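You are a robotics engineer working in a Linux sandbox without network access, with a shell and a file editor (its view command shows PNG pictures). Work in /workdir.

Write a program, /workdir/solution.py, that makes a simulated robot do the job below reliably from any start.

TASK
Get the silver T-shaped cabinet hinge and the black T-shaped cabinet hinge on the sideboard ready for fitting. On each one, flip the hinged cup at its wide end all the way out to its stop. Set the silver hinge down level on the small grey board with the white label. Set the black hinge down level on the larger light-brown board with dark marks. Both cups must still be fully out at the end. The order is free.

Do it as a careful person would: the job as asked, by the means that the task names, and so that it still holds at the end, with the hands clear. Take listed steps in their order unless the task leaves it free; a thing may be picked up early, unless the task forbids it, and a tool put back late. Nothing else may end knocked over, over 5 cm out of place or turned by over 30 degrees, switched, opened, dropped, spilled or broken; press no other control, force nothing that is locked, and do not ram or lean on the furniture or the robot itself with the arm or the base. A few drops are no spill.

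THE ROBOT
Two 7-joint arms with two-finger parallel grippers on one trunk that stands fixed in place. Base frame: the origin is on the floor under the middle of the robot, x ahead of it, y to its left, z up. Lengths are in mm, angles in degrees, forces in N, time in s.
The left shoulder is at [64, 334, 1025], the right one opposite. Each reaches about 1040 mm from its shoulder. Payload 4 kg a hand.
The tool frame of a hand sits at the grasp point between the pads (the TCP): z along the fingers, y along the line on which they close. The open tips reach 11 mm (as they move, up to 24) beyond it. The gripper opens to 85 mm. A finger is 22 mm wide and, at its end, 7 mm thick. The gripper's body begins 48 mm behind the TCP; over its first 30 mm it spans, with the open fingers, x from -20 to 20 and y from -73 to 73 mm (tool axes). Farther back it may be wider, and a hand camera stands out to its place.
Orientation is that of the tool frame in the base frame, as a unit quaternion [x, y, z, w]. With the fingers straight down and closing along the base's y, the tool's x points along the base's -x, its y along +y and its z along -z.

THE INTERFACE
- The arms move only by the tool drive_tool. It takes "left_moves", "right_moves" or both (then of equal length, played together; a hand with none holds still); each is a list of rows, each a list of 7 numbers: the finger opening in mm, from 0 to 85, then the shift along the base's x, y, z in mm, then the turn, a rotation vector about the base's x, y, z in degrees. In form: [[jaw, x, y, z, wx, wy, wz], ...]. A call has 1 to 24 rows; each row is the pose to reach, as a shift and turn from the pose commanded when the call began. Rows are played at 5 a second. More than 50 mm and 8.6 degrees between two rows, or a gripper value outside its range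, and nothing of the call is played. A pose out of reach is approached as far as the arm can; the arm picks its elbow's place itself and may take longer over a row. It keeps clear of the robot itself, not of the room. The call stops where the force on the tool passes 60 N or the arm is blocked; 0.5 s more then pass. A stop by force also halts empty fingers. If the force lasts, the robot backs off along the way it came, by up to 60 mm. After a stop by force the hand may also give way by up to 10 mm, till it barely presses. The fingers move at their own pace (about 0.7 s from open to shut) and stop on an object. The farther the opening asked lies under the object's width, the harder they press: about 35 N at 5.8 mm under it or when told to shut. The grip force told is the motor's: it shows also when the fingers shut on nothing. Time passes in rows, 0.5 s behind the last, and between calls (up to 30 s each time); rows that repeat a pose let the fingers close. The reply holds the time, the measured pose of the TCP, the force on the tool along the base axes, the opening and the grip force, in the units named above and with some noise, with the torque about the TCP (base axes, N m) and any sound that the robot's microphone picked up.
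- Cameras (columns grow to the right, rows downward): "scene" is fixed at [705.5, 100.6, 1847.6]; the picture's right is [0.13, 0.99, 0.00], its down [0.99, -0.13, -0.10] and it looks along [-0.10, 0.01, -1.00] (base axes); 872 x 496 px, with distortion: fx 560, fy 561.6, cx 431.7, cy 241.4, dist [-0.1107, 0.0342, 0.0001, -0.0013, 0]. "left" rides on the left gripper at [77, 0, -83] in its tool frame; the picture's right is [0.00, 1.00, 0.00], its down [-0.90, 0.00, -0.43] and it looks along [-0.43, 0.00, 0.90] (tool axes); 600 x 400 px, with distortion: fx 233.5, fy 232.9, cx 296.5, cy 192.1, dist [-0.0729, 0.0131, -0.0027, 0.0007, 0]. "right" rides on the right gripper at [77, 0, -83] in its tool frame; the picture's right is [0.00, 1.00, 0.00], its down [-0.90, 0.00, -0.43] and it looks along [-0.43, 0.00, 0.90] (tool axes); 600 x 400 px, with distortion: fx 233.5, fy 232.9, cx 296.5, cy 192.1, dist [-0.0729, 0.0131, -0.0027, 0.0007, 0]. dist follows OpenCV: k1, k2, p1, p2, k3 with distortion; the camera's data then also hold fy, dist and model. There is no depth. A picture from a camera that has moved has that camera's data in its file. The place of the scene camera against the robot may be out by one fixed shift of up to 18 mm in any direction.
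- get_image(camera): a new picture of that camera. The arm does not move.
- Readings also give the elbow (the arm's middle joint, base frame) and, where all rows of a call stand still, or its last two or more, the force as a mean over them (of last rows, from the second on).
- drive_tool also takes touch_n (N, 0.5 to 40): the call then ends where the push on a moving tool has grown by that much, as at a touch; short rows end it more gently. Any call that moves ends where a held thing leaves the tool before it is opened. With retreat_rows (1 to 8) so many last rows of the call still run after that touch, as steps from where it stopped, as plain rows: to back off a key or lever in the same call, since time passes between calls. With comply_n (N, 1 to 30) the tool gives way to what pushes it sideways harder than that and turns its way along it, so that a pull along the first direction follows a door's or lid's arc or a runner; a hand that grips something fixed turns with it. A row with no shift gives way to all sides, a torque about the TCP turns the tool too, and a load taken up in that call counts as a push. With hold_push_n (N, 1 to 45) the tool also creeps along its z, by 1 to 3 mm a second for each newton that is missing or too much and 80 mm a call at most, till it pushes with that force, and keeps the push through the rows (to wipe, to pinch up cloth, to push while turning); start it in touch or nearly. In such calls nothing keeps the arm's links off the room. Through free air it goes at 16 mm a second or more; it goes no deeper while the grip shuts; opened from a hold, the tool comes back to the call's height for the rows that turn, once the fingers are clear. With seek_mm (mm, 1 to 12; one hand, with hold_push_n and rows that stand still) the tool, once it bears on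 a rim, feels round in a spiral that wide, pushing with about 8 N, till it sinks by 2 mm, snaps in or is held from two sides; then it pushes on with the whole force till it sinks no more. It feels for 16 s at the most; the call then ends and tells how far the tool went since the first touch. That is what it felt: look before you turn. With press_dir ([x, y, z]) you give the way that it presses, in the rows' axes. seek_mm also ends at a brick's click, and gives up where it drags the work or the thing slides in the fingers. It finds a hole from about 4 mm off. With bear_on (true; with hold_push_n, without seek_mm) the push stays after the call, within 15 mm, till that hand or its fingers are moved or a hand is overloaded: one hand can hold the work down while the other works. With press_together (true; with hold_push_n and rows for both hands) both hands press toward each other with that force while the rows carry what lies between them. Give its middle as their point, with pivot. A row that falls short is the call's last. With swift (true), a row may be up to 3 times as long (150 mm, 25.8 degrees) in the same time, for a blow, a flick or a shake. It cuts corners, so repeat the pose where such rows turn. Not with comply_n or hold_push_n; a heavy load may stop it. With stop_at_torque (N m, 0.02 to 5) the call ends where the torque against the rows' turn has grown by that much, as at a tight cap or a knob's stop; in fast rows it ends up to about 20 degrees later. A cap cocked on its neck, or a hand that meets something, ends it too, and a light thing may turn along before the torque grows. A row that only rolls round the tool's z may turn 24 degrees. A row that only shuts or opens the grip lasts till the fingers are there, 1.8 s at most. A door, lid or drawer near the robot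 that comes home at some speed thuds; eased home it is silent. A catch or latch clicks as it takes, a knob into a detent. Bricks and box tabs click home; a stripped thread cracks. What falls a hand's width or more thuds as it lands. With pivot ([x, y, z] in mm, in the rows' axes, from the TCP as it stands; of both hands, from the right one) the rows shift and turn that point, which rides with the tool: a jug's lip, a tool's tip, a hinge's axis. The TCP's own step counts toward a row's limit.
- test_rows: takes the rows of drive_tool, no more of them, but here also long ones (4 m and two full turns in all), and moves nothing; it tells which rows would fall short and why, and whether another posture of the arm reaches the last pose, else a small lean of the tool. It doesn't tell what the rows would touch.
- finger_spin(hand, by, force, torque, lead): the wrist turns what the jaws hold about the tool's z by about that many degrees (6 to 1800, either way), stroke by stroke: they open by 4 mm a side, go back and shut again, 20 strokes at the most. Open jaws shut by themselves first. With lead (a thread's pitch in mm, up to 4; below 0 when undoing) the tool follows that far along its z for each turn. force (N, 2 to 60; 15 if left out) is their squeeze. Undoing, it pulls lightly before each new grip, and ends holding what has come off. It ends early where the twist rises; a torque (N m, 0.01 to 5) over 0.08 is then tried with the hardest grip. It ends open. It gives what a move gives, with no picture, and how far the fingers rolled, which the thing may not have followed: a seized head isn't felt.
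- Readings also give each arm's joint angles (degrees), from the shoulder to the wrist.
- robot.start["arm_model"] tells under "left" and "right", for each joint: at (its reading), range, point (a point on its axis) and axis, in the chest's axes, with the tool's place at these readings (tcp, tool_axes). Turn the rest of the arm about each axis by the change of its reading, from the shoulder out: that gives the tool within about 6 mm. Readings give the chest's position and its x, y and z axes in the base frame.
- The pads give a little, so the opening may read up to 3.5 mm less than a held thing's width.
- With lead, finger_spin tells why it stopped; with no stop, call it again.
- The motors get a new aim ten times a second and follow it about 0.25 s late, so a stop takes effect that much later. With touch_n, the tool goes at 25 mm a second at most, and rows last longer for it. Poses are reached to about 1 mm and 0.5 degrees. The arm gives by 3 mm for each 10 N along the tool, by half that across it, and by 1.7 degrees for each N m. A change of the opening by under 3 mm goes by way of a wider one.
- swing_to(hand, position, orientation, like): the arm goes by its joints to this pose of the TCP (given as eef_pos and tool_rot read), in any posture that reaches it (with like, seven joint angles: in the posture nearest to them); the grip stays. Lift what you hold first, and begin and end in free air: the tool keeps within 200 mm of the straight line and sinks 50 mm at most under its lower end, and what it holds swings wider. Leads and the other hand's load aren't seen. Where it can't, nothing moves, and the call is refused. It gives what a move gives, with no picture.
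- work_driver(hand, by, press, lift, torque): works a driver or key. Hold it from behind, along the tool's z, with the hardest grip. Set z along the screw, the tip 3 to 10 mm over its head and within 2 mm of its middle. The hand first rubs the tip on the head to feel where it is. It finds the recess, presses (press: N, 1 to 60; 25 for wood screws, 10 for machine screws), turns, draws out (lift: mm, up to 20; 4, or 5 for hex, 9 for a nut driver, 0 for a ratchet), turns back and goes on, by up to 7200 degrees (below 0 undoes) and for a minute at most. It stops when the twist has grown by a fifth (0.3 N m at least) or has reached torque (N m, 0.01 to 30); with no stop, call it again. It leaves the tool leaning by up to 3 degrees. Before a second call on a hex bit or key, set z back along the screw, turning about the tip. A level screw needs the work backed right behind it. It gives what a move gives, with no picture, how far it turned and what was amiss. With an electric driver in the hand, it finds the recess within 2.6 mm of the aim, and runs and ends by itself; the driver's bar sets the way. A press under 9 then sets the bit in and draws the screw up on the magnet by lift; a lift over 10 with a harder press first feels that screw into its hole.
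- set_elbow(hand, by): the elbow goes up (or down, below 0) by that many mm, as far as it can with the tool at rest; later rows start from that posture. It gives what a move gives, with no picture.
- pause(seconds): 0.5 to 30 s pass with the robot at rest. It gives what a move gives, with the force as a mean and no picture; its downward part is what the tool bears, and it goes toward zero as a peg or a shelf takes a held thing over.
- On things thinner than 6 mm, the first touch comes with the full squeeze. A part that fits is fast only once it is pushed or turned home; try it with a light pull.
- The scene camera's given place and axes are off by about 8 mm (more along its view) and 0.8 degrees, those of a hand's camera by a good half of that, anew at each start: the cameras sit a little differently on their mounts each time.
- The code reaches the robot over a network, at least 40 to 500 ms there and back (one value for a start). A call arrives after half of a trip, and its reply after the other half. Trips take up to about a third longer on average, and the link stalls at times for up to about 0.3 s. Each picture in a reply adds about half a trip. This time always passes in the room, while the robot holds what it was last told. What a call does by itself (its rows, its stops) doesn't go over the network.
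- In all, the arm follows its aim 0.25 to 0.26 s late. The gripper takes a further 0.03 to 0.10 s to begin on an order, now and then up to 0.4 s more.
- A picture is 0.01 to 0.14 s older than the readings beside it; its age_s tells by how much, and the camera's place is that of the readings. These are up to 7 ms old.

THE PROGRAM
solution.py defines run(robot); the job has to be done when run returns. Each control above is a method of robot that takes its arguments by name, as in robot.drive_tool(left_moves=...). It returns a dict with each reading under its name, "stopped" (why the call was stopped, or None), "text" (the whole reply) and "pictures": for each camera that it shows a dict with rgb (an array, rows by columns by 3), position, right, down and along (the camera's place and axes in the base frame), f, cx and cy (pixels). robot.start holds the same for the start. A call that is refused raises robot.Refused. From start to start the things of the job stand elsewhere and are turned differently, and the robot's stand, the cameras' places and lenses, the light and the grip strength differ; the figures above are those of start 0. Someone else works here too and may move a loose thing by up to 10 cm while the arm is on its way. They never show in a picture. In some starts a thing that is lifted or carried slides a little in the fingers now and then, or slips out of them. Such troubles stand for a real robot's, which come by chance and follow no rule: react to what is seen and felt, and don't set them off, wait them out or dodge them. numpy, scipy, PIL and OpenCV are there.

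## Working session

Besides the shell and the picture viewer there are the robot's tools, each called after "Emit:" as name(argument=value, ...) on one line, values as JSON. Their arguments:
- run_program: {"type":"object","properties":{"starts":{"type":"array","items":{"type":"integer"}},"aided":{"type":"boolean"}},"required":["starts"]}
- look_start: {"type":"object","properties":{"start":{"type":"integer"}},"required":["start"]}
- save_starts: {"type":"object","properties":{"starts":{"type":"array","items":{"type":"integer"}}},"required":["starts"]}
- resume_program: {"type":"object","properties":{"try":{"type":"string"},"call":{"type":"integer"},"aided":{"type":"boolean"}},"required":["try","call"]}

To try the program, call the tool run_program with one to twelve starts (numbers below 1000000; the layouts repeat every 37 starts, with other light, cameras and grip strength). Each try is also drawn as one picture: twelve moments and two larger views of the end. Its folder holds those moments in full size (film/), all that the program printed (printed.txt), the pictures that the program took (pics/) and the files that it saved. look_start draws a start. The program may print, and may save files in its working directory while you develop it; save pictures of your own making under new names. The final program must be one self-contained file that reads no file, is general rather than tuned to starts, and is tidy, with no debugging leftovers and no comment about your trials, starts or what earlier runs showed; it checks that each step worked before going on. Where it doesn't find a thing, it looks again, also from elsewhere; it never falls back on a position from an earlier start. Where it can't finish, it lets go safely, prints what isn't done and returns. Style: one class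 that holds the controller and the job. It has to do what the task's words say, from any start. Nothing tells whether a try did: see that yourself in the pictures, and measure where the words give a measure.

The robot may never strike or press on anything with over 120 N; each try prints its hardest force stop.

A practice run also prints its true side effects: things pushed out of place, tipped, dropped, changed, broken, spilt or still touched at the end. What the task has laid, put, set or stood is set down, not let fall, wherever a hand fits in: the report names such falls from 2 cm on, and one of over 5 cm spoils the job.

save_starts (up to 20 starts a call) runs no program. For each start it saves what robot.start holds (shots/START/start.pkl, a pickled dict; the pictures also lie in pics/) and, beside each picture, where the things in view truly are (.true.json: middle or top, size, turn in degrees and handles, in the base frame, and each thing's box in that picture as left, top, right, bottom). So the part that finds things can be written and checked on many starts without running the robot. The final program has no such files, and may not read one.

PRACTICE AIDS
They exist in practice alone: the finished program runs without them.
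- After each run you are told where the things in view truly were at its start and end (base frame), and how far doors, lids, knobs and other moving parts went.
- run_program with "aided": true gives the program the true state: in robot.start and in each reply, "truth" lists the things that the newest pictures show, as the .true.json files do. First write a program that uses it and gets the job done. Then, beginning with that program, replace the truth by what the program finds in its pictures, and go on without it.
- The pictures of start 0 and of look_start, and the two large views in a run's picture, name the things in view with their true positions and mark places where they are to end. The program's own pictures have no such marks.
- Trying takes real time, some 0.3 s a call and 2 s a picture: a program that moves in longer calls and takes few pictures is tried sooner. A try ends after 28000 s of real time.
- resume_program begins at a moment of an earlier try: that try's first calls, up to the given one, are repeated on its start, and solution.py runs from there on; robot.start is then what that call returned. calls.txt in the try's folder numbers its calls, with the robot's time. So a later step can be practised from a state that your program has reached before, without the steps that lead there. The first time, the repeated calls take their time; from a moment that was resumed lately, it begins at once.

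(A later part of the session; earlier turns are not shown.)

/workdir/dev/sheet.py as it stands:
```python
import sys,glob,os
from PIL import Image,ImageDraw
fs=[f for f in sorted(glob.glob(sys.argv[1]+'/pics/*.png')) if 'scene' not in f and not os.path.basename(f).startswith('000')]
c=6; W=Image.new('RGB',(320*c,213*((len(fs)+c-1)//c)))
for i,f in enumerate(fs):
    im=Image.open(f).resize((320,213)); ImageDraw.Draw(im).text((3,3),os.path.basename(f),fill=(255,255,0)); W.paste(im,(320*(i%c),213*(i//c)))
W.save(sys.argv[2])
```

Emit:
run_program(starts=[130,131,133,135,138,141])

```text
start 130: the program ran to its end; ended at 380 s after 186 calls; force stops 0; side effects: none; picture: runs/026_start130/film.png
truly, at the start (base frame, mm): cup hinge cup middle [528.0, 331.0, 927.0], turned to -0.0 degrees (shut 0.0, open 100.0); cup hinge middle [549.0, 283.0, 927.0], turned -67.0 degrees; board coupon middle [530.0, 127.0, 929.0], turned -70.0 degrees; cup hinge cup middle [618.0, -72.0, 927.0], turned to -0.0 degrees (shut 0.0, open 100.0); cup hinge middle [568.0, -91.0, 927.0], turned -159.0 degrees; rough beech front middle [837.0, 74.0, 930.0], turned -30.0 degrees
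truly, at the end (base frame, mm): cup hinge cup middle [521.0, 158.0, 962.0], turned to 100.0 degrees (shut 0.0, open 100.0); cup hinge middle [538.0, 112.0, 945.0], turned -70.0 degrees; board coupon middle [530.0, 126.0, 929.0], turned -70.0 degrees; cup hinge cup middle [872.0, 67.0, 964.0], turned to 100.0 degrees (shut 0.0, open 100.0); cup hinge middle [824.0, 76.0, 947.0], turned 170.0 degrees; rough beech front middle [837.0, 74.0, 930.0], turned -30.0 degrees
truly, parts that move: cup hinge cup turns from 0 (shut) to 100 (open) degrees: -0 at the start, -0 to -0 on the way, -0 at the end; cup hinge cup turns from 0 (shut) to 100 (open) degrees: -0 at the start, -0 to 100 on the way, 100 at the end; cup hinge cup turns from 0 (shut) to 100 (open) degrees: -0 at the start, -0 to 0.1 on the way, 0.1 at the end; cup hinge cup turns from 0 (shut) to 100 (open) degrees: 34.2 at the start, 34.2 to 34.2 on the way, 34.2 at the end; cup hinge cup turns from 0 (shut) to 100 (open) degrees: 33.9 at the start, 33.9 to 33.9 on the way, 33.9 at the end; cup hinge cup turns from 0 (shut) to 100 (open) degrees: 33.9 at the start, 33.9 to 33.9 on the way, 33.9 at the end; cup hinge cup turns from 0 (shut) to 100 (open) degrees: 72.2 at the start, 72.2 to 72.2 on the way, 72.2 at the end; cup hinge cup turns from 0 (shut) to 100 (open) degrees: 72.2 at the start, 72.2 to 72.2 on the way, 72.2 at the end
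The left hand missed its grip.
The silver hinge slipped out of the fingers.

start 131: the program ran to its end; ended at 401 s after 164 calls; force stops 0; side effects: none; picture: runs/026_start131/film.png
truly, at the start (base frame, mm): cup hinge cup middle [842.0, 298.0, 927.0], turned to -0.0 degrees (shut 0.0, open 100.0); cup hinge middle [832.0, 246.0, 927.0], turned -101.0 degrees; board coupon middle [611.0, 130.0, 929.0], turned -64.0 degrees; cup hinge cup middle [680.0, -68.0, 927.0], turned to -0.0 degrees (shut 0.0, open 100.0); cup hinge middle [677.0, -121.0, 927.0], turned -93.0 degrees; rough beech front middle [941.0, 58.0, 930.0], turned -140.0 degrees
truly, at the end (base frame, mm): cup hinge cup middle [627.0, 97.0, 962.0], turned to 100.0 degrees (shut 0.0, open 100.0); cup hinge middle [606.0, 141.0, 945.0], turned 116.0 degrees; board coupon middle [611.0, 130.0, 929.0], turned -64.0 degrees; cup hinge cup middle [975.0, 45.0, 964.0], turned to 100.0 degrees (shut 0.0, open 100.0); cup hinge middle [929.0, 62.0, 947.0], turned 159.0 degrees; rough beech front middle [941.0, 58.0, 930.0], turned -140.0 degrees
truly, parts that move: cup hinge cup turns from 0 (shut) to 100 (open) degrees: -0 at the start, -0 to -0 on the way, -0 at the end; cup hinge cup turns from 0 (shut) to 100 (open) degrees: -0 at the start, -0 to -0 on the way, -0 at the end; left case latch turns from 0 (shut) to 100 (open) degrees: 100 at the start, 100 to 100 on the way, 100 at the end; cup hinge cup turns from 0 (shut) to 100 (open) degrees: -0 at the start, -0 to -0 on the way, -0 at the end; cup hinge cup turns from 0 (shut) to 100 (open) degrees: -0 at the start, -0 to -0 on the way, -0 at the end; cup hinge cup turns from 0 (shut) to 100 (open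) degrees: -0 at the start, -0 to -0 on the way, -0 at the end; cup hinge cup turns from 0 (shut) to 100 (open) degrees: -0 at the start, -0 to -0 on the way, -0 at the end; cup hinge cup turns from 0 (shut) to 100 (open) degrees: -0 at the start, -0 to 74.6 on the way, 74.6 at the end
The right hand missed its grip.

start 133: the program ran to its end; ended at 367 s after 162 calls; force stops 0; side effects: none; picture: runs/026_start133/film.png
truly, at the start (base frame, mm): cup hinge cup middle [776.0, 161.0, 927.0], turned to -0.0 degrees (shut 0.0, open 100.0); cup hinge middle [750.0, 115.0, 927.0], turned -119.0 degrees; board coupon middle [636.0, -63.0, 929.0], turned -106.0 degrees; cup hinge cup middle [497.0, 69.0, 927.0], turned to -0.0 degrees (shut 0.0, open 100.0); cup hinge middle [530.0, 28.0, 927.0], turned -52.0 degrees; rough beech front middle [886.0, -88.0, 930.0], turned -68.0 degrees
truly, at the end (base frame, mm): cup hinge cup middle [637.0, -97.0, 962.0], turned to 100.0 degrees (shut 0.0, open 100.0); cup hinge middle [634.0, -48.0, 945.0], turned 94.0 degrees; board coupon middle [636.0, -63.0, 929.0], turned -107.0 degrees; cup hinge cup middle [922.0, -79.0, 964.0], turned to 100.0 degrees (shut 0.0, open 100.0); cup hinge middle [874.0, -89.0, 947.0], turned -168.0 degrees; rough beech front middle [886.0, -88.0, 930.0], turned -68.0 degrees
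truly, parts that move: cup hinge cup turns from 0 (shut) to 100 (open) degrees: -0 at the start, -0 to -0 on the way, -0 at the end; cup hinge cup turns from 0 (shut) to 100 (open) degrees: -0 at the start, -0 to -0 on the way, -0 at the end; cup hinge cup turns from 0 (shut) to 100 (open) degrees: 0 at the start, 0 to 0 on the way, 0 at the end; cup hinge cup turns from 0 (shut) to 100 (open) degrees: -0 at the start, -0 to -0 on the way, -0 at the end; cup hinge cup turns from 0 (shut) to 100 (open) degrees: -0 at the start, -0 to -0 on the way, -0 at the end; cup hinge cup turns from 0 (shut) to 100 (open) degrees: 0 at the start, 0 to 0 on the way, 0 at the end; cup hinge cup turns from 0 (shut) to 100 (open) degrees: 0 at the start, 0 to 73.5 on the way, 73.5 at the end; cup hinge cup turns from 0 (shut) to 100 (open) degrees: 35.9 at the start, 35.9 to 35.9 on the way, 35.9 at the end

start 135: the program ran to its end; ended at 499 s after 198 calls; force stops 0; side effects: none; picture: runs/026_start135/film.png
truly, at the start (base frame, mm): cup hinge cup middle [541.0, 203.0, 927.0], turned to -0.0 degrees (shut 0.0, open 100.0); cup hinge middle [492.0, 183.0, 927.0], turned -158.0 degrees; board coupon middle [555.0, 19.0, 929.0], turned -142.0 degrees; cup hinge cup middle [465.0, 37.0, 927.0], turned to -0.0 degrees (shut 0.0, open 100.0); cup hinge middle [445.0, -11.0, 927.0], turned -113.0 degrees; rough beech front middle [808.0, 255.0, 930.0], turned -117.0 degrees; left case latch middle [537.0, -497.0, 934.0], turned to 100.0 degrees (shut 0.0, open 100.0)
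truly, at the end (base frame, mm): cup hinge cup middle [591.0, 42.0, 962.0], turned to 100.0 degrees (shut 0.0, open 100.0); cup hinge middle [553.0, 11.0, 945.0], turned -142.0 degrees; board coupon middle [557.0, 18.0, 929.0], turned -140.0 degrees; cup hinge cup middle [841.0, 245.0, 964.0], turned to 100.0 degrees (shut 0.0, open 100.0); cup hinge middle [794.0, 260.0, 947.0], turned 163.0 degrees; rough beech front middle [808.0, 255.0, 930.0], turned -117.0 degrees
truly, parts that move: cup hinge cup turns from 0 (shut) to 100 (open) degrees: -0 at the start, -0 to -0 on the way, 0 at the end; cup hinge cup turns from 0 (shut) to 100 (open) degrees: -0 at the start, -0 to -0 on the way, -0 at the end; left case latch turns from 0 (shut) to 100 (open) degrees: 100 at the start, 100 to 100 on the way, 100 at the end; cup hinge cup turns from 0 (shut) to 100 (open) degrees: 36.8 at the start, 36.8 to 36.8 on the way, 36.8 at the end; cup hinge cup turns from 0 (shut) to 100 (open) degrees: 36.8 at the start, 36.8 to 36.8 on the way, 36.8 at the end; cup hinge cup turns from 0 (shut) to 100 (open) degrees: 36.8 at the start, 36.8 to 36.8 on the way, 36.8 at the end; cup hinge cup turns from 0 (shut) to 100 (open) degrees: 73.3 at the start, 73.3 to 73.3 on the way, 73.3 at the end; cup hinge cup turns from 0 (shut) to 100 (open) degrees: 73.3 at the start, 73.3 to 73.3 on the way, 73.3 at the end
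The left hand missed its grip.

start 138: the program ran to its end; ended at 280 s after 133 calls; force stops 0; side effects: none; picture: runs/026_start138/film.png
truly, at the start (base frame, mm): cup hinge cup middle [686.0, 162.0, 927.0], turned to -0.0 degrees (shut 0.0, open 100.0); cup hinge middle [688.0, 109.0, 927.0], turned -88.0 degrees; board coupon middle [704.0, -63.0, 929.0], turned 140.0 degrees; cup hinge cup middle [540.0, -147.0, 927.0], turned to -0.0 degrees (shut 0.0, open 100.0); cup hinge middle [588.0, -169.0, 927.0], turned -25.0 degrees; rough beech front middle [994.0, 5.0, 930.0], turned -53.0 degrees
truly, at the end (base frame, mm): cup hinge cup middle [676.0, -38.0, 962.0], turned to 100.0 degrees (shut 0.0, open 100.0); cup hinge middle [714.0, -69.0, 945.0], turned -40.0 degrees; board coupon middle [704.0, -63.0, 929.0], turned 140.0 degrees; cup hinge cup middle [935.0, -9.0, 964.0], turned to 99.9 degrees (shut 0.0, open 100.0); cup hinge middle [980.0, 13.0, 947.0], turned 26.0 degrees; rough beech front middle [994.0, 5.0, 930.0], turned -53.0 degrees
truly, parts that move: cup hinge cup turns from 0 (shut) to 100 (open) degrees: -0 at the start, -0 to -0 on the way, -0 at the end; cup hinge cup turns from 0 (shut) to 100 (open) degrees: -0 at the start, -0 to -0 on the way, -0 at the end; left case latch turns from 0 (shut) to 100 (open) degrees: 100 at the start, 100 to 100 on the way, 100 at the end; cup hinge cup turns from 0 (shut) to 100 (open) degrees: 0 at the start, 0 to 0 on the way, 0 at the end; cup hinge cup turns from 0 (shut) to 100 (open) degrees: 36.8 at the start, 36.8 to 36.8 on the way, 36.8 at the end; cup hinge cup turns from 0 (shut) to 100 (open) degrees: 37 at the start, 37 to 37 on the way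, 37 at the end; cup hinge cup turns from 0 (shut) to 100 (open) degrees: 37 at the start, 37 to 37 on the way, 37 at the end; cup hinge cup turns from 0 (shut) to 100 (open) degrees: 76.2 at the start, 76.2 to 76.2 on the way, 76.2 at the end

start 141: the program ran to its end; ended at 332 s after 160 calls; force stops 0; side effects: none; picture: runs/026_start141/film.png
truly, at the start (base frame, mm): cup hinge cup middle [541.0, -38.0, 927.0], turned to -0.0 degrees (shut 0.0, open 100.0); cup hinge middle [532.0, -90.0, 927.0], turned -100.0 degrees; board coupon middle [674.0, -34.0, 929.0], turned 67.0 degrees; cup hinge cup middle [626.0, -399.0, 927.0], turned to -0.0 degrees (shut 0.0, open 100.0); cup hinge middle [597.0, -444.0, 927.0], turned -123.0 degrees; rough beech front middle [936.0, -38.0, 930.0], turned -123.0 degrees; left case latch middle [587.0, -547.0, 934.0], turned to 100.0 degrees (shut 0.0, open 100.0); hex socket middle [760.0, -530.0, 936.0], turned -90.0 degrees; right case latch middle [587.0, -723.0, 934.0], turned to 100.0 degrees (shut 0.0, open 100.0); tool case middle [710.0, -635.0, 937.0], turned -90.0 degrees; hex socket middle [780.0, -570.0, 936.0], turned -90.0 degrees; hex socket middle [800.0, -530.0, 936.0], turned -90.0 degrees
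truly, at the end (base frame, mm): cup hinge cup middle [688.0, 1.0, 962.0], turned to 100.0 degrees (shut 0.0, open 100.0); cup hinge middle [669.0, -45.0, 945.0], turned -113.0 degrees; board coupon middle [674.0, -34.0, 929.0], turned 67.0 degrees; cup hinge cup middle [944.0, -24.0, 964.0], turned to 100.0 degrees (shut 0.0, open 100.0); cup hinge middle [897.0, -39.0, 947.0], turned -163.0 degrees; rough beech front middle [936.0, -38.0, 930.0], turned -123.0 degrees
truly, parts that move: cup hinge cup turns from 0 (shut) to 100 (open) degrees: -0 at the start, -0 to -0 on the way, -0 at the end; cup hinge cup turns from 0 (shut) to 100 (open) degrees: -0 at the start, -0 to -0 on the way, -0 at the end; left case latch turns from 0 (shut) to 100 (open) degrees: 100 at the start, 100 to 100 on the way, 100 at the end; right case latch turns from 0 (shut) to 100 (open) degrees: 100 at the start, 100 to 100 on the way, 100 at the end; cup hinge cup turns from 0 (shut) to 100 (open) degrees: 0 at the start, 0 to 0 on the way, 0 at the end; cup hinge cup turns from 0 (shut) to 100 (open) degrees: -0 at the start, -0 to -0 on the way, -0 at the end; cup hinge cup turns from 0 (shut) to 100 (open) degrees: -0 at the start, -0 to 66.4 on the way, 66.4 at the end; cup hinge cup turns from 0 (shut) to 100 (open) degrees: 30.5 at the start, 30.5 to 30.6 on the way, 30.6 at the end
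```

View /workdir/runs/026_start135/film.png

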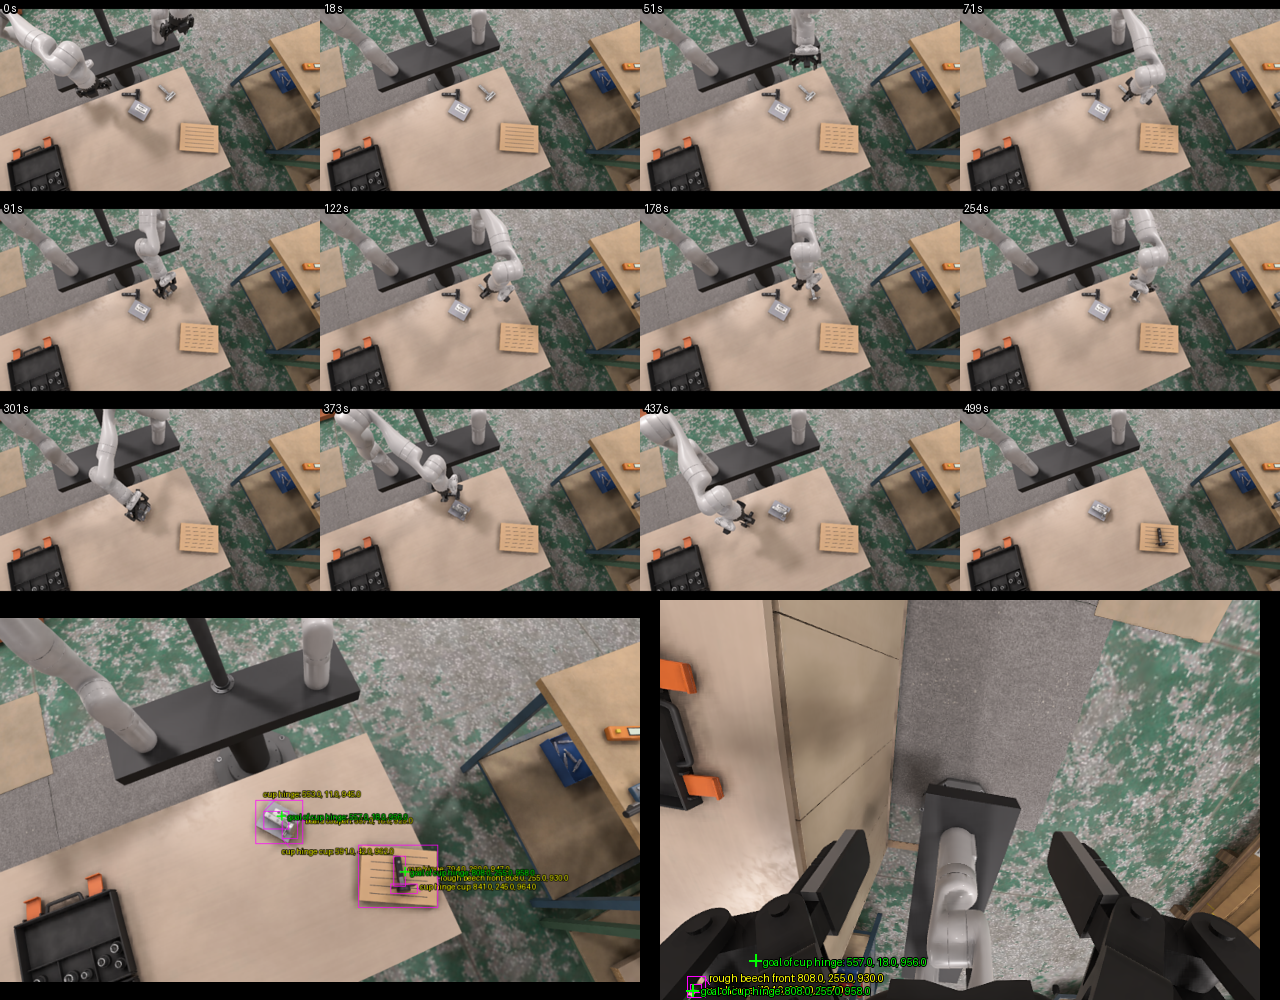

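```bash
cd /workdir; cut -c1-150 runs/026_start135/calls.txt | awk '{print}' | head -210; ls runs/026_start135/pics | wc -l
```

```text
1 10.3 s swing_to
2 18.2 s swing_to
3 18.3 s get_image
4 40.2 s swing_to
5 40.2 s test_rows
6 41.3 s pause
7 41.4 s get_image
8 45.3 s swing_to
9 45.4 s test_rows
10 46.4 s pause
11 46.5 s get_image
12 51.2 s swing_to
13 51.2 s test_rows
14 52.4 s pause
15 52.4 s get_image
16 55.3 s swing_to
17 55.4 s test_rows
18 56.5 s pause
19 56.5 s get_image
20 60.5 s swing_to
21 60.6 s test_rows
22 61.8 s drive_tool
23 62.9 s pause
24 62.9 s get_image
25 70.5 s drive_tool
26 73.5 s drive_tool
27 75.0 s drive_tool
28 77.4 s drive_tool
29 78.8 s drive_tool
30 80.7 s drive_tool
31 82.3 s drive_tool
32 84.4 s drive_tool
33 85.8 s drive_tool
34 87.6 s drive_tool
35 89.0 s drive_tool
36 91.2 s drive_tool
37 92.5 s drive_tool
38 93.7 s drive_tool
39 95.0 s drive_tool
40 96.1 s pause
41 96.2 s get_image
42 102.9 s drive_tool
43 105.9 s drive_tool
44 107.5 s drive_tool
45 109.6 s drive_tool
46 111.0 s drive_tool
47 112.2 s drive_tool
48 113.2 s drive_tool
49 114.3 s pause
50 114.3 s get_image
51 121.9 s drive_tool
52 124.8 s drive_tool
53 126.4 s drive_tool
54 128.6 s drive_tool
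55 130.0 s drive_tool
56 131.2 s drive_tool
57 132.3 s drive_tool
58 133.3 s pause
59 133.4 s get_image
60 143.7 s drive_tool
61 145.1 s swing_to
62 145.2 s test_rows
63 146.4 s drive_tool
64 147.4 s pause
65 147.5 s get_image
66 178.3 s drive_tool
67 181.3 s drive_tool
68 182.8 s drive_tool
69 184.8 s drive_tool
70 186.0 s drive_tool
71 187.3 s drive_tool
72 188.3 s pause
73 188.4 s get_image
74 219.6 s drive_tool
75 224.5 s swing_to
76 224.6 s test_rows
77 225.7 s drive_tool
78 226.8 s pause
79 226.9 s get_image
80 254.4 s drive_tool
81 257.2 s drive_tool
82 258.7 s drive_tool
83 263.7 s drive_tool
84 264.8 s pause
85 264.9 s get_image
86 266.2 s drive_tool
87 269.0 s drive_tool
88 270.5 s drive_tool
89 271.7 s drive_tool
90 273.0 s drive_tool
91 274.1 s pause
92 274.1 s get_image
93 281.7 s drive_tool
94 284.2 s swing_to
95 284.3 s test_rows
96 285.5 s drive_tool
97 286.5 s pause
98 286.6 s get_image
99 292.6 s drive_tool
100 295.6 s drive_tool
101 297.0 s drive_tool
102 299.2 s drive_tool
103 300.6 s drive_tool
104 301.8 s drive_tool
105 302.7 s drive_tool
106 303.8 s pause
107 303.9 s get_image
108 310.4 s drive_tool
109 313.5 s drive_tool
110 314.9 s drive_tool
111 317.1 s drive_tool
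112 318.4 s drive_tool
113 319.6 s drive_tool
114 320.6 s drive_tool
115 321.7 s pause
116 321.7 s get_image
117 352.7 s drive_tool
118 359.7 s swing_to
119 365.6 s swing_to
120 365.6 s test_rows
121 366.8 s drive_tool
122 367.9 s pause
123 367.9 s get_image
124 370.2 s drive_tool
125 373.0 s drive_tool
126 374.6 s drive_tool
127 380.0 s drive_tool
128 381.3 s drive_tool
129 383.1 s drive_tool
130 386.6 s drive_tool
131 388.1 s drive_tool
132 389.3 s drive_tool
133 390.6 s drive_tool
134 391.7 s pause
135 391.7 s get_image
136 393.7 s drive_tool
137 395.7 s swing_to
138 395.8 s test_rows
139 397.1 s drive_tool
140 398.2 s pause
141 398.2 s get_image
142 399.8 s drive_tool
143 402.8 s drive_tool
144 404.1 s drive_tool
145 406.4 s drive_tool
146 407.8 s drive_tool
147 409.6 s drive_tool
148 411.2 s drive_tool
149 413.3 s drive_tool
150 414.9 s drive_tool
151 416.7 s drive_tool
152 418.3 s drive_tool
153 420.4 s drive_tool
154 421.8 s drive_tool
155 423.0 s drive_tool
156 424.3 s drive_tool
157 425.3 s pause
158 425.4 s get_image
159 427.1 s drive_tool
160 429.9 s drive_tool
161 431.4 s drive_tool
162 433.6 s drive_tool
163 435.0 s drive_tool
164 436.2 s drive_tool
165 437.5 s drive_tool
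166 438.5 s pause
167 438.6 s get_image
168 442.0 s drive_tool
169 447.3 s swing_to
170 453.9 s swing_to
171 454.0 s test_rows
172 455.2 s drive_tool
173 456.2 s pause
174 456.3 s get_image
175 458.1 s drive_tool
176 460.9 s drive_tool
177 462.5 s drive_tool
178 467.8 s drive_tool
179 469.2 s drive_tool
180 470.2 s pause
181 470.3 s get_image
182 471.7 s drive_tool
183 475.4 s drive_tool
184 476.9 s drive_tool
185 478.2 s drive_tool
186 479.1 s drive_tool
187 480.2 s pause
188 480.3 s get_image
189 481.9 s drive_tool
190 484.0 s swing_to
191 484.1 s test_rows
192 485.2 s pause
193 485.2 s get_image
194 492.6 s swing_to
195 492.6 s test_rows
196 493.7 s pause
197 493.8 s get_image
198 498.5 s swing_to
60
```

```bash
cd /workdir; python3 dev/sheet.py runs/026_start135 /tmp/x.png; ls runs/026_start135/pics | head -70 | tr '\n' ' '
```

```text
000_left.json 000_left.png 000_right.json 000_right.png 000_scene.json 000_scene.png 005_scene.json 005_scene.png 010_left.json 010_left.png 015_left.json 015_left.png 020_left.json 020_left.png 025_left.json 025_left.png 031_left.json 031_left.png 052_left.json 052_left.png 063_left.json 063_left.png 074_left.json 074_left.png 081_left.json 081_left.png 091_left.json 091_left.png 098_left.json 098_left.png 105_left.json 105_left.png 113_left.json 113_left.png 120_left.json 120_left.png 130_left.json 130_left.png 140_left.json 140_left.png 148_right.json 148_right.png 161_right.json 161_right.png 168_right.json 168_right.png 186_right.json 186_right.png 196_right.json 196_right.png 203_left.json 203_left.png 211_left.json 211_left.png 218_left.json 218_left.png 223_left.json 223_left.png 228_left.json 228_left.png 
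```

View /tmp/x.png

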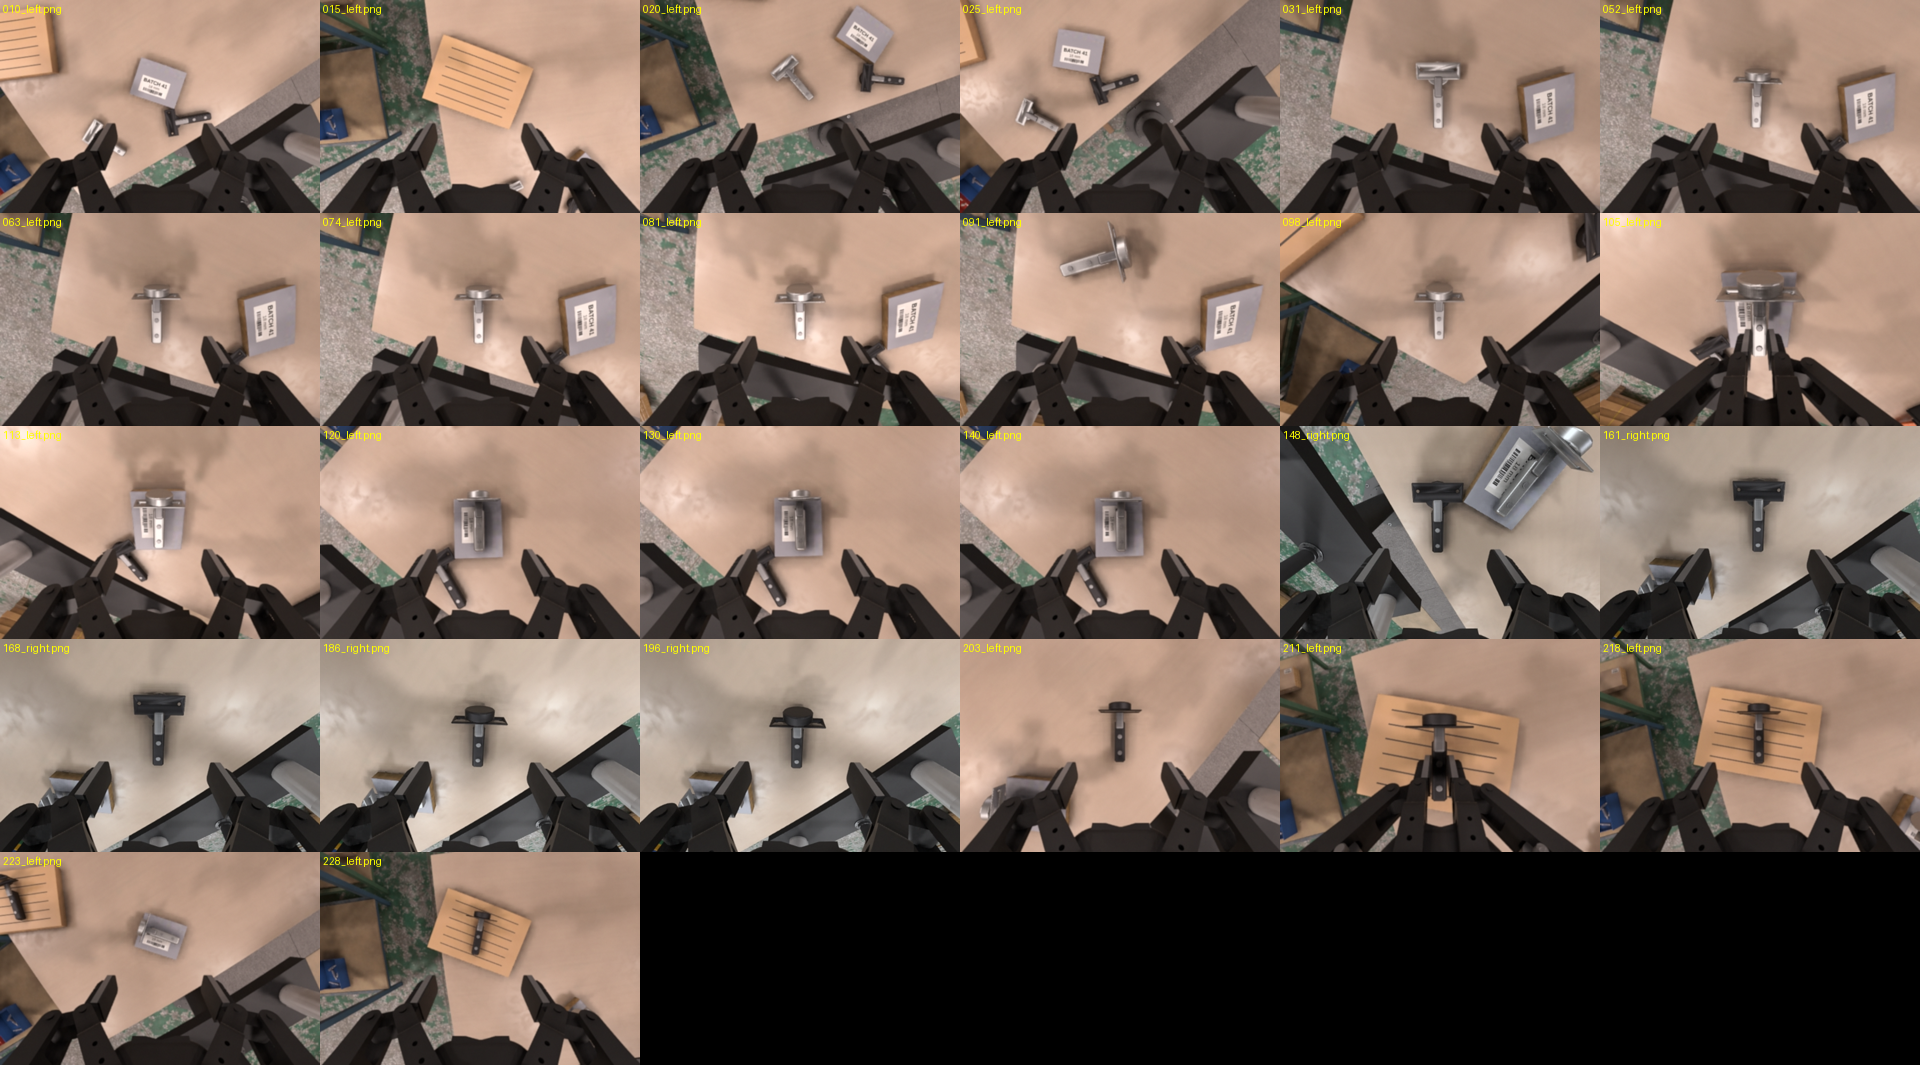

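Emit:
run_program(starts=[32,33,34,35,36])

```text
start 32: the program ran to its end; ended at 266 s after 132 calls; force stops 0; side effects: none; picture: runs/027_start32/film.png
truly, at the start (base frame, mm): cup hinge cup middle [622.0, 252.0, 927.0], turned to -0.0 degrees (shut 0.0, open 100.0); cup hinge middle [596.0, 206.0, 927.0], turned -120.0 degrees; board coupon middle [790.0, 177.0, 929.0], turned 111.0 degrees; cup hinge cup middle [498.0, -22.0, 927.0], turned to -0.0 degrees (shut 0.0, open 100.0); cup hinge middle [539.0, -55.0, 927.0], turned -39.0 degrees; rough beech front middle [907.0, -33.0, 930.0], turned 140.0 degrees; left case latch middle [637.0, -347.0, 934.0], turned to 100.0 degrees (shut 0.0, open 100.0)
truly, at the end (base frame, mm): cup hinge cup middle [814.0, 147.0, 962.0], turned to 100.0 degrees (shut 0.0, open 100.0); cup hinge middle [781.0, 185.0, 945.0], turned 131.0 degrees; board coupon middle [790.0, 177.0, 929.0], turned 111.0 degrees; cup hinge cup middle [876.0, -47.0, 964.0], turned to 99.9 degrees (shut 0.0, open 100.0); cup hinge middle [922.0, -29.0, 947.0], turned 21.0 degrees; rough beech front middle [907.0, -33.0, 930.0], turned 140.0 degrees
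truly, parts that move: cup hinge cup turns from 0 (shut) to 100 (open) degrees: -0 at the start, -0 to -0 on the way, -0 at the end; cup hinge cup turns from 0 (shut) to 100 (open) degrees: -0 at the start, -0 to -0 on the way, -0 at the end; left case latch turns from 0 (shut) to 100 (open) degrees: 100 at the start, 100 to 100 on the way, 100 at the end; cup hinge cup turns from 0 (shut) to 100 (open) degrees: 0.1 at the start, 0.1 to 0.1 on the way, 0.1 at the end; cup hinge cup turns from 0 (shut) to 100 (open) degrees: 37.2 at the start, 37.2 to 37.2 on the way, 37.2 at the end; cup hinge cup turns from 0 (shut) to 100 (open) degrees: 37.2 at the start, 37.2 to 37.2 on the way, 37.2 at the end; cup hinge cup turns from 0 (shut) to 100 (open) degrees: 37.2 at the start, 37.2 to 37.2 on the way, 37.2 at the end; cup hinge cup turns from 0 (shut) to 100 (open) degrees: 73.5 at the start, 73.5 to 73.5 on the way, 73.5 at the end

start 33: the program ran to its end; ended at 340 s after 158 calls; force stops 0; side effects: none; picture: runs/027_start33/film.png
truly, at the start (base frame, mm): cup hinge cup middle [551.0, -54.0, 927.0], turned to -0.0 degrees (shut 0.0, open 100.0); cup hinge middle [544.0, -107.0, 927.0], turned -97.0 degrees; board coupon middle [796.0, -125.0, 929.0], turned 162.0 degrees; cup hinge cup middle [678.0, -237.0, 927.0], turned to -0.0 degrees (shut 0.0, open 100.0); cup hinge middle [632.0, -263.0, 927.0], turned -150.0 degrees; rough beech front middle [1005.0, 102.0, 930.0], turned 60.0 degrees; left case latch middle [637.0, -547.0, 934.0], turned to 100.0 degrees (shut 0.0, open 100.0)
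truly, at the end (base frame, mm): cup hinge cup middle [831.0, -137.0, 962.0], turned to 100.0 degrees (shut 0.0, open 100.0); cup hinge middle [785.0, -121.0, 945.0], turned 161.0 degrees; board coupon middle [796.0, -125.0, 929.0], turned 162.0 degrees; cup hinge cup middle [1010.0, 90.0, 964.0], turned to 100.0 degrees (shut 0.0, open 100.0); cup hinge middle [964.0, 107.0, 947.0], turned 160.0 degrees; rough beech front middle [1005.0, 102.0, 930.0], turned 60.0 degrees
truly, parts that move: cup hinge cup turns from 0 (shut) to 100 (open) degrees: -0 at the start, -0 to -0 on the way, -0 at the end; cup hinge cup turns from 0 (shut) to 100 (open) degrees: -0 at the start, -0 to -0 on the way, -0 at the end; left case latch turns from 0 (shut) to 100 (open) degrees: 100 at the start, 100 to 100 on the way, 100 at the end; cup hinge cup turns from 0 (shut) to 100 (open) degrees: 0 at the start, 0 to 0 on the way, 0 at the end; cup hinge cup turns from 0 (shut) to 100 (open) degrees: 33.2 at the start, 33.2 to 33.3 on the way, 33.3 at the end; cup hinge cup turns from 0 (shut) to 100 (open) degrees: 33.3 at the start, 33.3 to 33.3 on the way, 33.3 at the end; cup hinge cup turns from 0 (shut) to 100 (open) degrees: 72.5 at the start, 72.5 to 72.5 on the way, 72.5 at the end; cup hinge cup turns from 0 (shut) to 100 (open) degrees: 100 at the start, 100 to 100 on the way, 100 at the end

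start 34: the program ran to its end; ended at 287 s after 131 calls; force stops 0; side effects: none; picture: runs/027_start34/film.png
truly, at the start (base frame, mm): cup hinge cup middle [445.0, -203.0, 927.0], turned to -0.0 degrees (shut 0.0, open 100.0); cup hinge middle [462.0, -253.0, 927.0], turned -71.0 degrees; board coupon middle [533.0, -5.0, 929.0], turned -177.0 degrees; cup hinge cup middle [685.0, -382.0, 927.0], turned to -0.0 degrees (shut 0.0, open 100.0); cup hinge middle [642.0, -411.0, 927.0], turned -146.0 degrees; rough beech front middle [856.0, 16.0, 930.0], turned -177.0 degrees; left case latch middle [537.0, -547.0, 934.0], turned to 100.0 degrees (shut 0.0, open 100.0); right case latch middle [537.0, -723.0, 934.0], turned to 100.0 degrees (shut 0.0, open 100.0); hex socket middle [710.0, -530.0, 936.0], turned -90.0 degrees
truly, at the end (base frame, mm): cup hinge cup middle [497.0, -6.0, 962.0], turned to 100.0 degrees (shut 0.0, open 100.0); cup hinge middle [546.0, -4.0, 945.0], turned 2.0 degrees; board coupon middle [533.0, -5.0, 929.0], turned -177.0 degrees; cup hinge cup middle [889.0, 30.0, 964.0], turned to 100.0 degrees (shut 0.0, open 100.0); cup hinge middle [843.0, 11.0, 947.0], turned -157.0 degrees; rough beech front middle [856.0, 16.0, 930.0], turned -177.0 degrees
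truly, parts that move: cup hinge cup turns from 0 (shut) to 100 (open) degrees: -0 at the start, -0 to 72.7 on the way, 72.7 at the end; cup hinge cup turns from 0 (shut) to 100 (open) degrees: -0 at the start, -0 to -0 on the way, -0 at the end; left case latch turns from 0 (shut) to 100 (open) degrees: 100 at the start, 100 to 100 on the way, 100 at the end; right case latch turns from 0 (shut) to 100 (open) degrees: 100 at the start, 100 to 100 on the way, 100 at the end; tool case lid turns from 180 (shut) to 0 (open) degrees: -0 at the start, -0 to -0 on the way, -0 at the end; cup hinge cup turns from 0 (shut) to 100 (open) degrees: 36.5 at the start, 36.5 to 36.5 on the way, 36.5 at the end; cup hinge cup turns from 0 (shut) to 100 (open) degrees: 36.6 at the start, 36.6 to 36.6 on the way, 36.6 at the end; cup hinge cup turns from 0 (shut) to 100 (open) degrees: 72.6 at the start, 72.6 to 100 on the way, 100 at the end

start 35: the program ran to its end; ended at 353 s after 175 calls; force stops 0; side effects: none; picture: runs/027_start35/film.png
truly, at the start (base frame, mm): cup hinge cup middle [529.0, 140.0, 927.0], turned to -0.0 degrees (shut 0.0, open 100.0); cup hinge middle [545.0, 90.0, 927.0], turned -73.0 degrees; board coupon middle [440.0, 71.0, 929.0], turned -101.0 degrees; cup hinge cup middle [636.0, -181.0, 927.0], turned to -0.0 degrees (shut 0.0, open 100.0); cup hinge middle [608.0, -226.0, 927.0], turned -122.0 degrees; rough beech front middle [879.0, 114.0, 930.0], turned -125.0 degrees; left case latch middle [537.0, -497.0, 934.0], turned to 100.0 degrees (shut 0.0, open 100.0)
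truly, at the end (base frame, mm): cup hinge cup middle [448.0, 105.0, 962.0], turned to 100.0 degrees (shut 0.0, open 100.0); cup hinge middle [438.0, 57.0, 945.0], turned -102.0 degrees; board coupon middle [440.0, 71.0, 929.0], turned -101.0 degrees; cup hinge cup middle [909.0, 135.0, 964.0], turned to 100.0 degrees (shut 0.0, open 100.0); cup hinge middle [869.0, 107.0, 947.0], turned -145.0 degrees; rough beech front middle [879.0, 114.0, 930.0], turned -125.0 degrees
truly, parts that move: cup hinge cup turns from 0 (shut) to 100 (open) degrees: -0 at the start, -0 to -0 on the way, -0 at the end; cup hinge cup turns from 0 (shut) to 100 (open) degrees: -0 at the start, -0 to -0 on the way, -0 at the end; left case latch turns from 0 (shut) to 100 (open) degrees: 100 at the start, 100 to 100 on the way, 100 at the end; cup hinge cup turns from 0 (shut) to 100 (open) degrees: 0 at the start, 0 to 0 on the way, 0 at the end; cup hinge cup turns from 0 (shut) to 100 (open) degrees: -0 at the start, -0 to -0 on the way, -0 at the end; cup hinge cup turns from 0 (shut) to 100 (open) degrees: -0 at the start, -0 to -0 on the way, -0 at the end; cup hinge cup turns from 0 (shut) to 100 (open) degrees: -0 at the start, -0 to -0 on the way, -0 at the end; cup hinge cup turns from 0 (shut) to 100 (open) degrees: 0 at the start, 0 to 0 on the way, 0 at the end
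The left hand missed its grip.

start 36: the program ran to its end; ended at 317 s after 157 calls; force stops 0; side effects: none; picture: runs/027_start36/film.png
truly, at the start (base frame, mm): cup hinge cup middle [688.0, 232.0, 927.0], turned to -0.0 degrees (shut 0.0, open 100.0); cup hinge middle [729.0, 199.0, 927.0], turned -39.0 degrees; board coupon middle [553.0, 58.0, 929.0], turned 86.0 degrees; cup hinge cup middle [628.0, 34.0, 927.0], turned to -0.0 degrees (shut 0.0, open 100.0); cup hinge middle [636.0, -18.0, 927.0], turned -81.0 degrees; rough beech front middle [879.0, -49.0, 930.0], turned -96.0 degrees
truly, at the end (base frame, mm): cup hinge cup middle [556.0, 94.0, 962.0], turned to 100.0 degrees (shut 0.0, open 100.0); cup hinge middle [553.0, 45.0, 945.0], turned -94.0 degrees; board coupon middle [553.0, 58.0, 929.0], turned 86.0 degrees; cup hinge cup middle [913.0, -32.0, 964.0], turned to 100.0 degrees (shut 0.0, open 100.0); cup hinge middle [868.0, -52.0, 947.0], turned -156.0 degrees; rough beech front middle [879.0, -49.0, 930.0], turned -96.0 degrees
truly, parts that move: cup hinge cup turns from 0 (shut) to 100 (open) degrees: -0 at the start, -0 to -0 on the way, -0 at the end; cup hinge cup turns from 0 (shut) to 100 (open) degrees: -0 at the start, -0 to -0 on the way, -0 at the end; cup hinge cup turns from 0 (shut) to 100 (open) degrees: -0 at the start, -0 to -0 on the way, -0 at the end; cup hinge cup turns from 0 (shut) to 100 (open) degrees: 34.1 at the start, 34.1 to 34.1 on the way, 34.1 at the end; cup hinge cup turns from 0 (shut) to 100 (open) degrees: 34.1 at the start, 34.1 to 34.1 on the way, 34.1 at the end; cup hinge cup turns from 0 (shut) to 100 (open) degrees: 34.1 at the start, 34.1 to 34.1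 on the way, 34.1 at the end; cup hinge cup turns from 0 (shut) to 100 (open) degrees: 73.5 at the start, 73.5 to 73.5 on the way, 73.5 at the end; cup hinge cup turns from 0 (shut) to 100 (open) degrees: 74 at the start, 74 to 74 on the way, 74 at the end
```

```bash
cd /workdir; python3 - <<'EOF'
import glob, cv2, numpy as np
tiles=[]
for d in sorted(glob.glob('runs/026_*')+glob.glob('runs/027_*')):
    ps=sorted(p for p in glob.glob(d+'/pics/*.png') if 'scene' not in p)[-2:]
    for p in ps:
        im=cv2.imread(p)[110:310,190:410]
        im=cv2.resize(im,None,fx=1.4,fy=1.4,interpolation=cv2.INTER_CUBIC)
        cv2.putText(im,d.split('_')[-1],(3,16),cv2.FONT_HERSHEY_SIMPLEX,0.55,(0,255,255),2)
        tiles.append(im)
while len(tiles)%6: tiles.append(np.zeros_like(tiles[0]))
cv2.imwrite('/tmp/ends.png',np.vstack([np.hstack(tiles[i:i+6]) for i in range(0,len(tiles),6)]))
EOF
for d in runs/026_* runs/027_*; do echo "$d: $(tr '\n' '|' < $d/printed.txt)"; done; cmp solution.py dev/main_v8.py && echo same
```

```text
runs/026_start130: The left hand missed its grip.|The silver hinge slipped out of the fingers.|
runs/026_start131: The right hand missed its grip.|
runs/026_start133: 
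runs/026_start135: The left hand missed its grip.|
runs/026_start138: 
runs/026_start141: 
runs/027_start32: 
runs/027_start33: 
runs/027_start34: 
runs/027_start35: The left hand missed its grip.|
runs/027_start36: 
same
```

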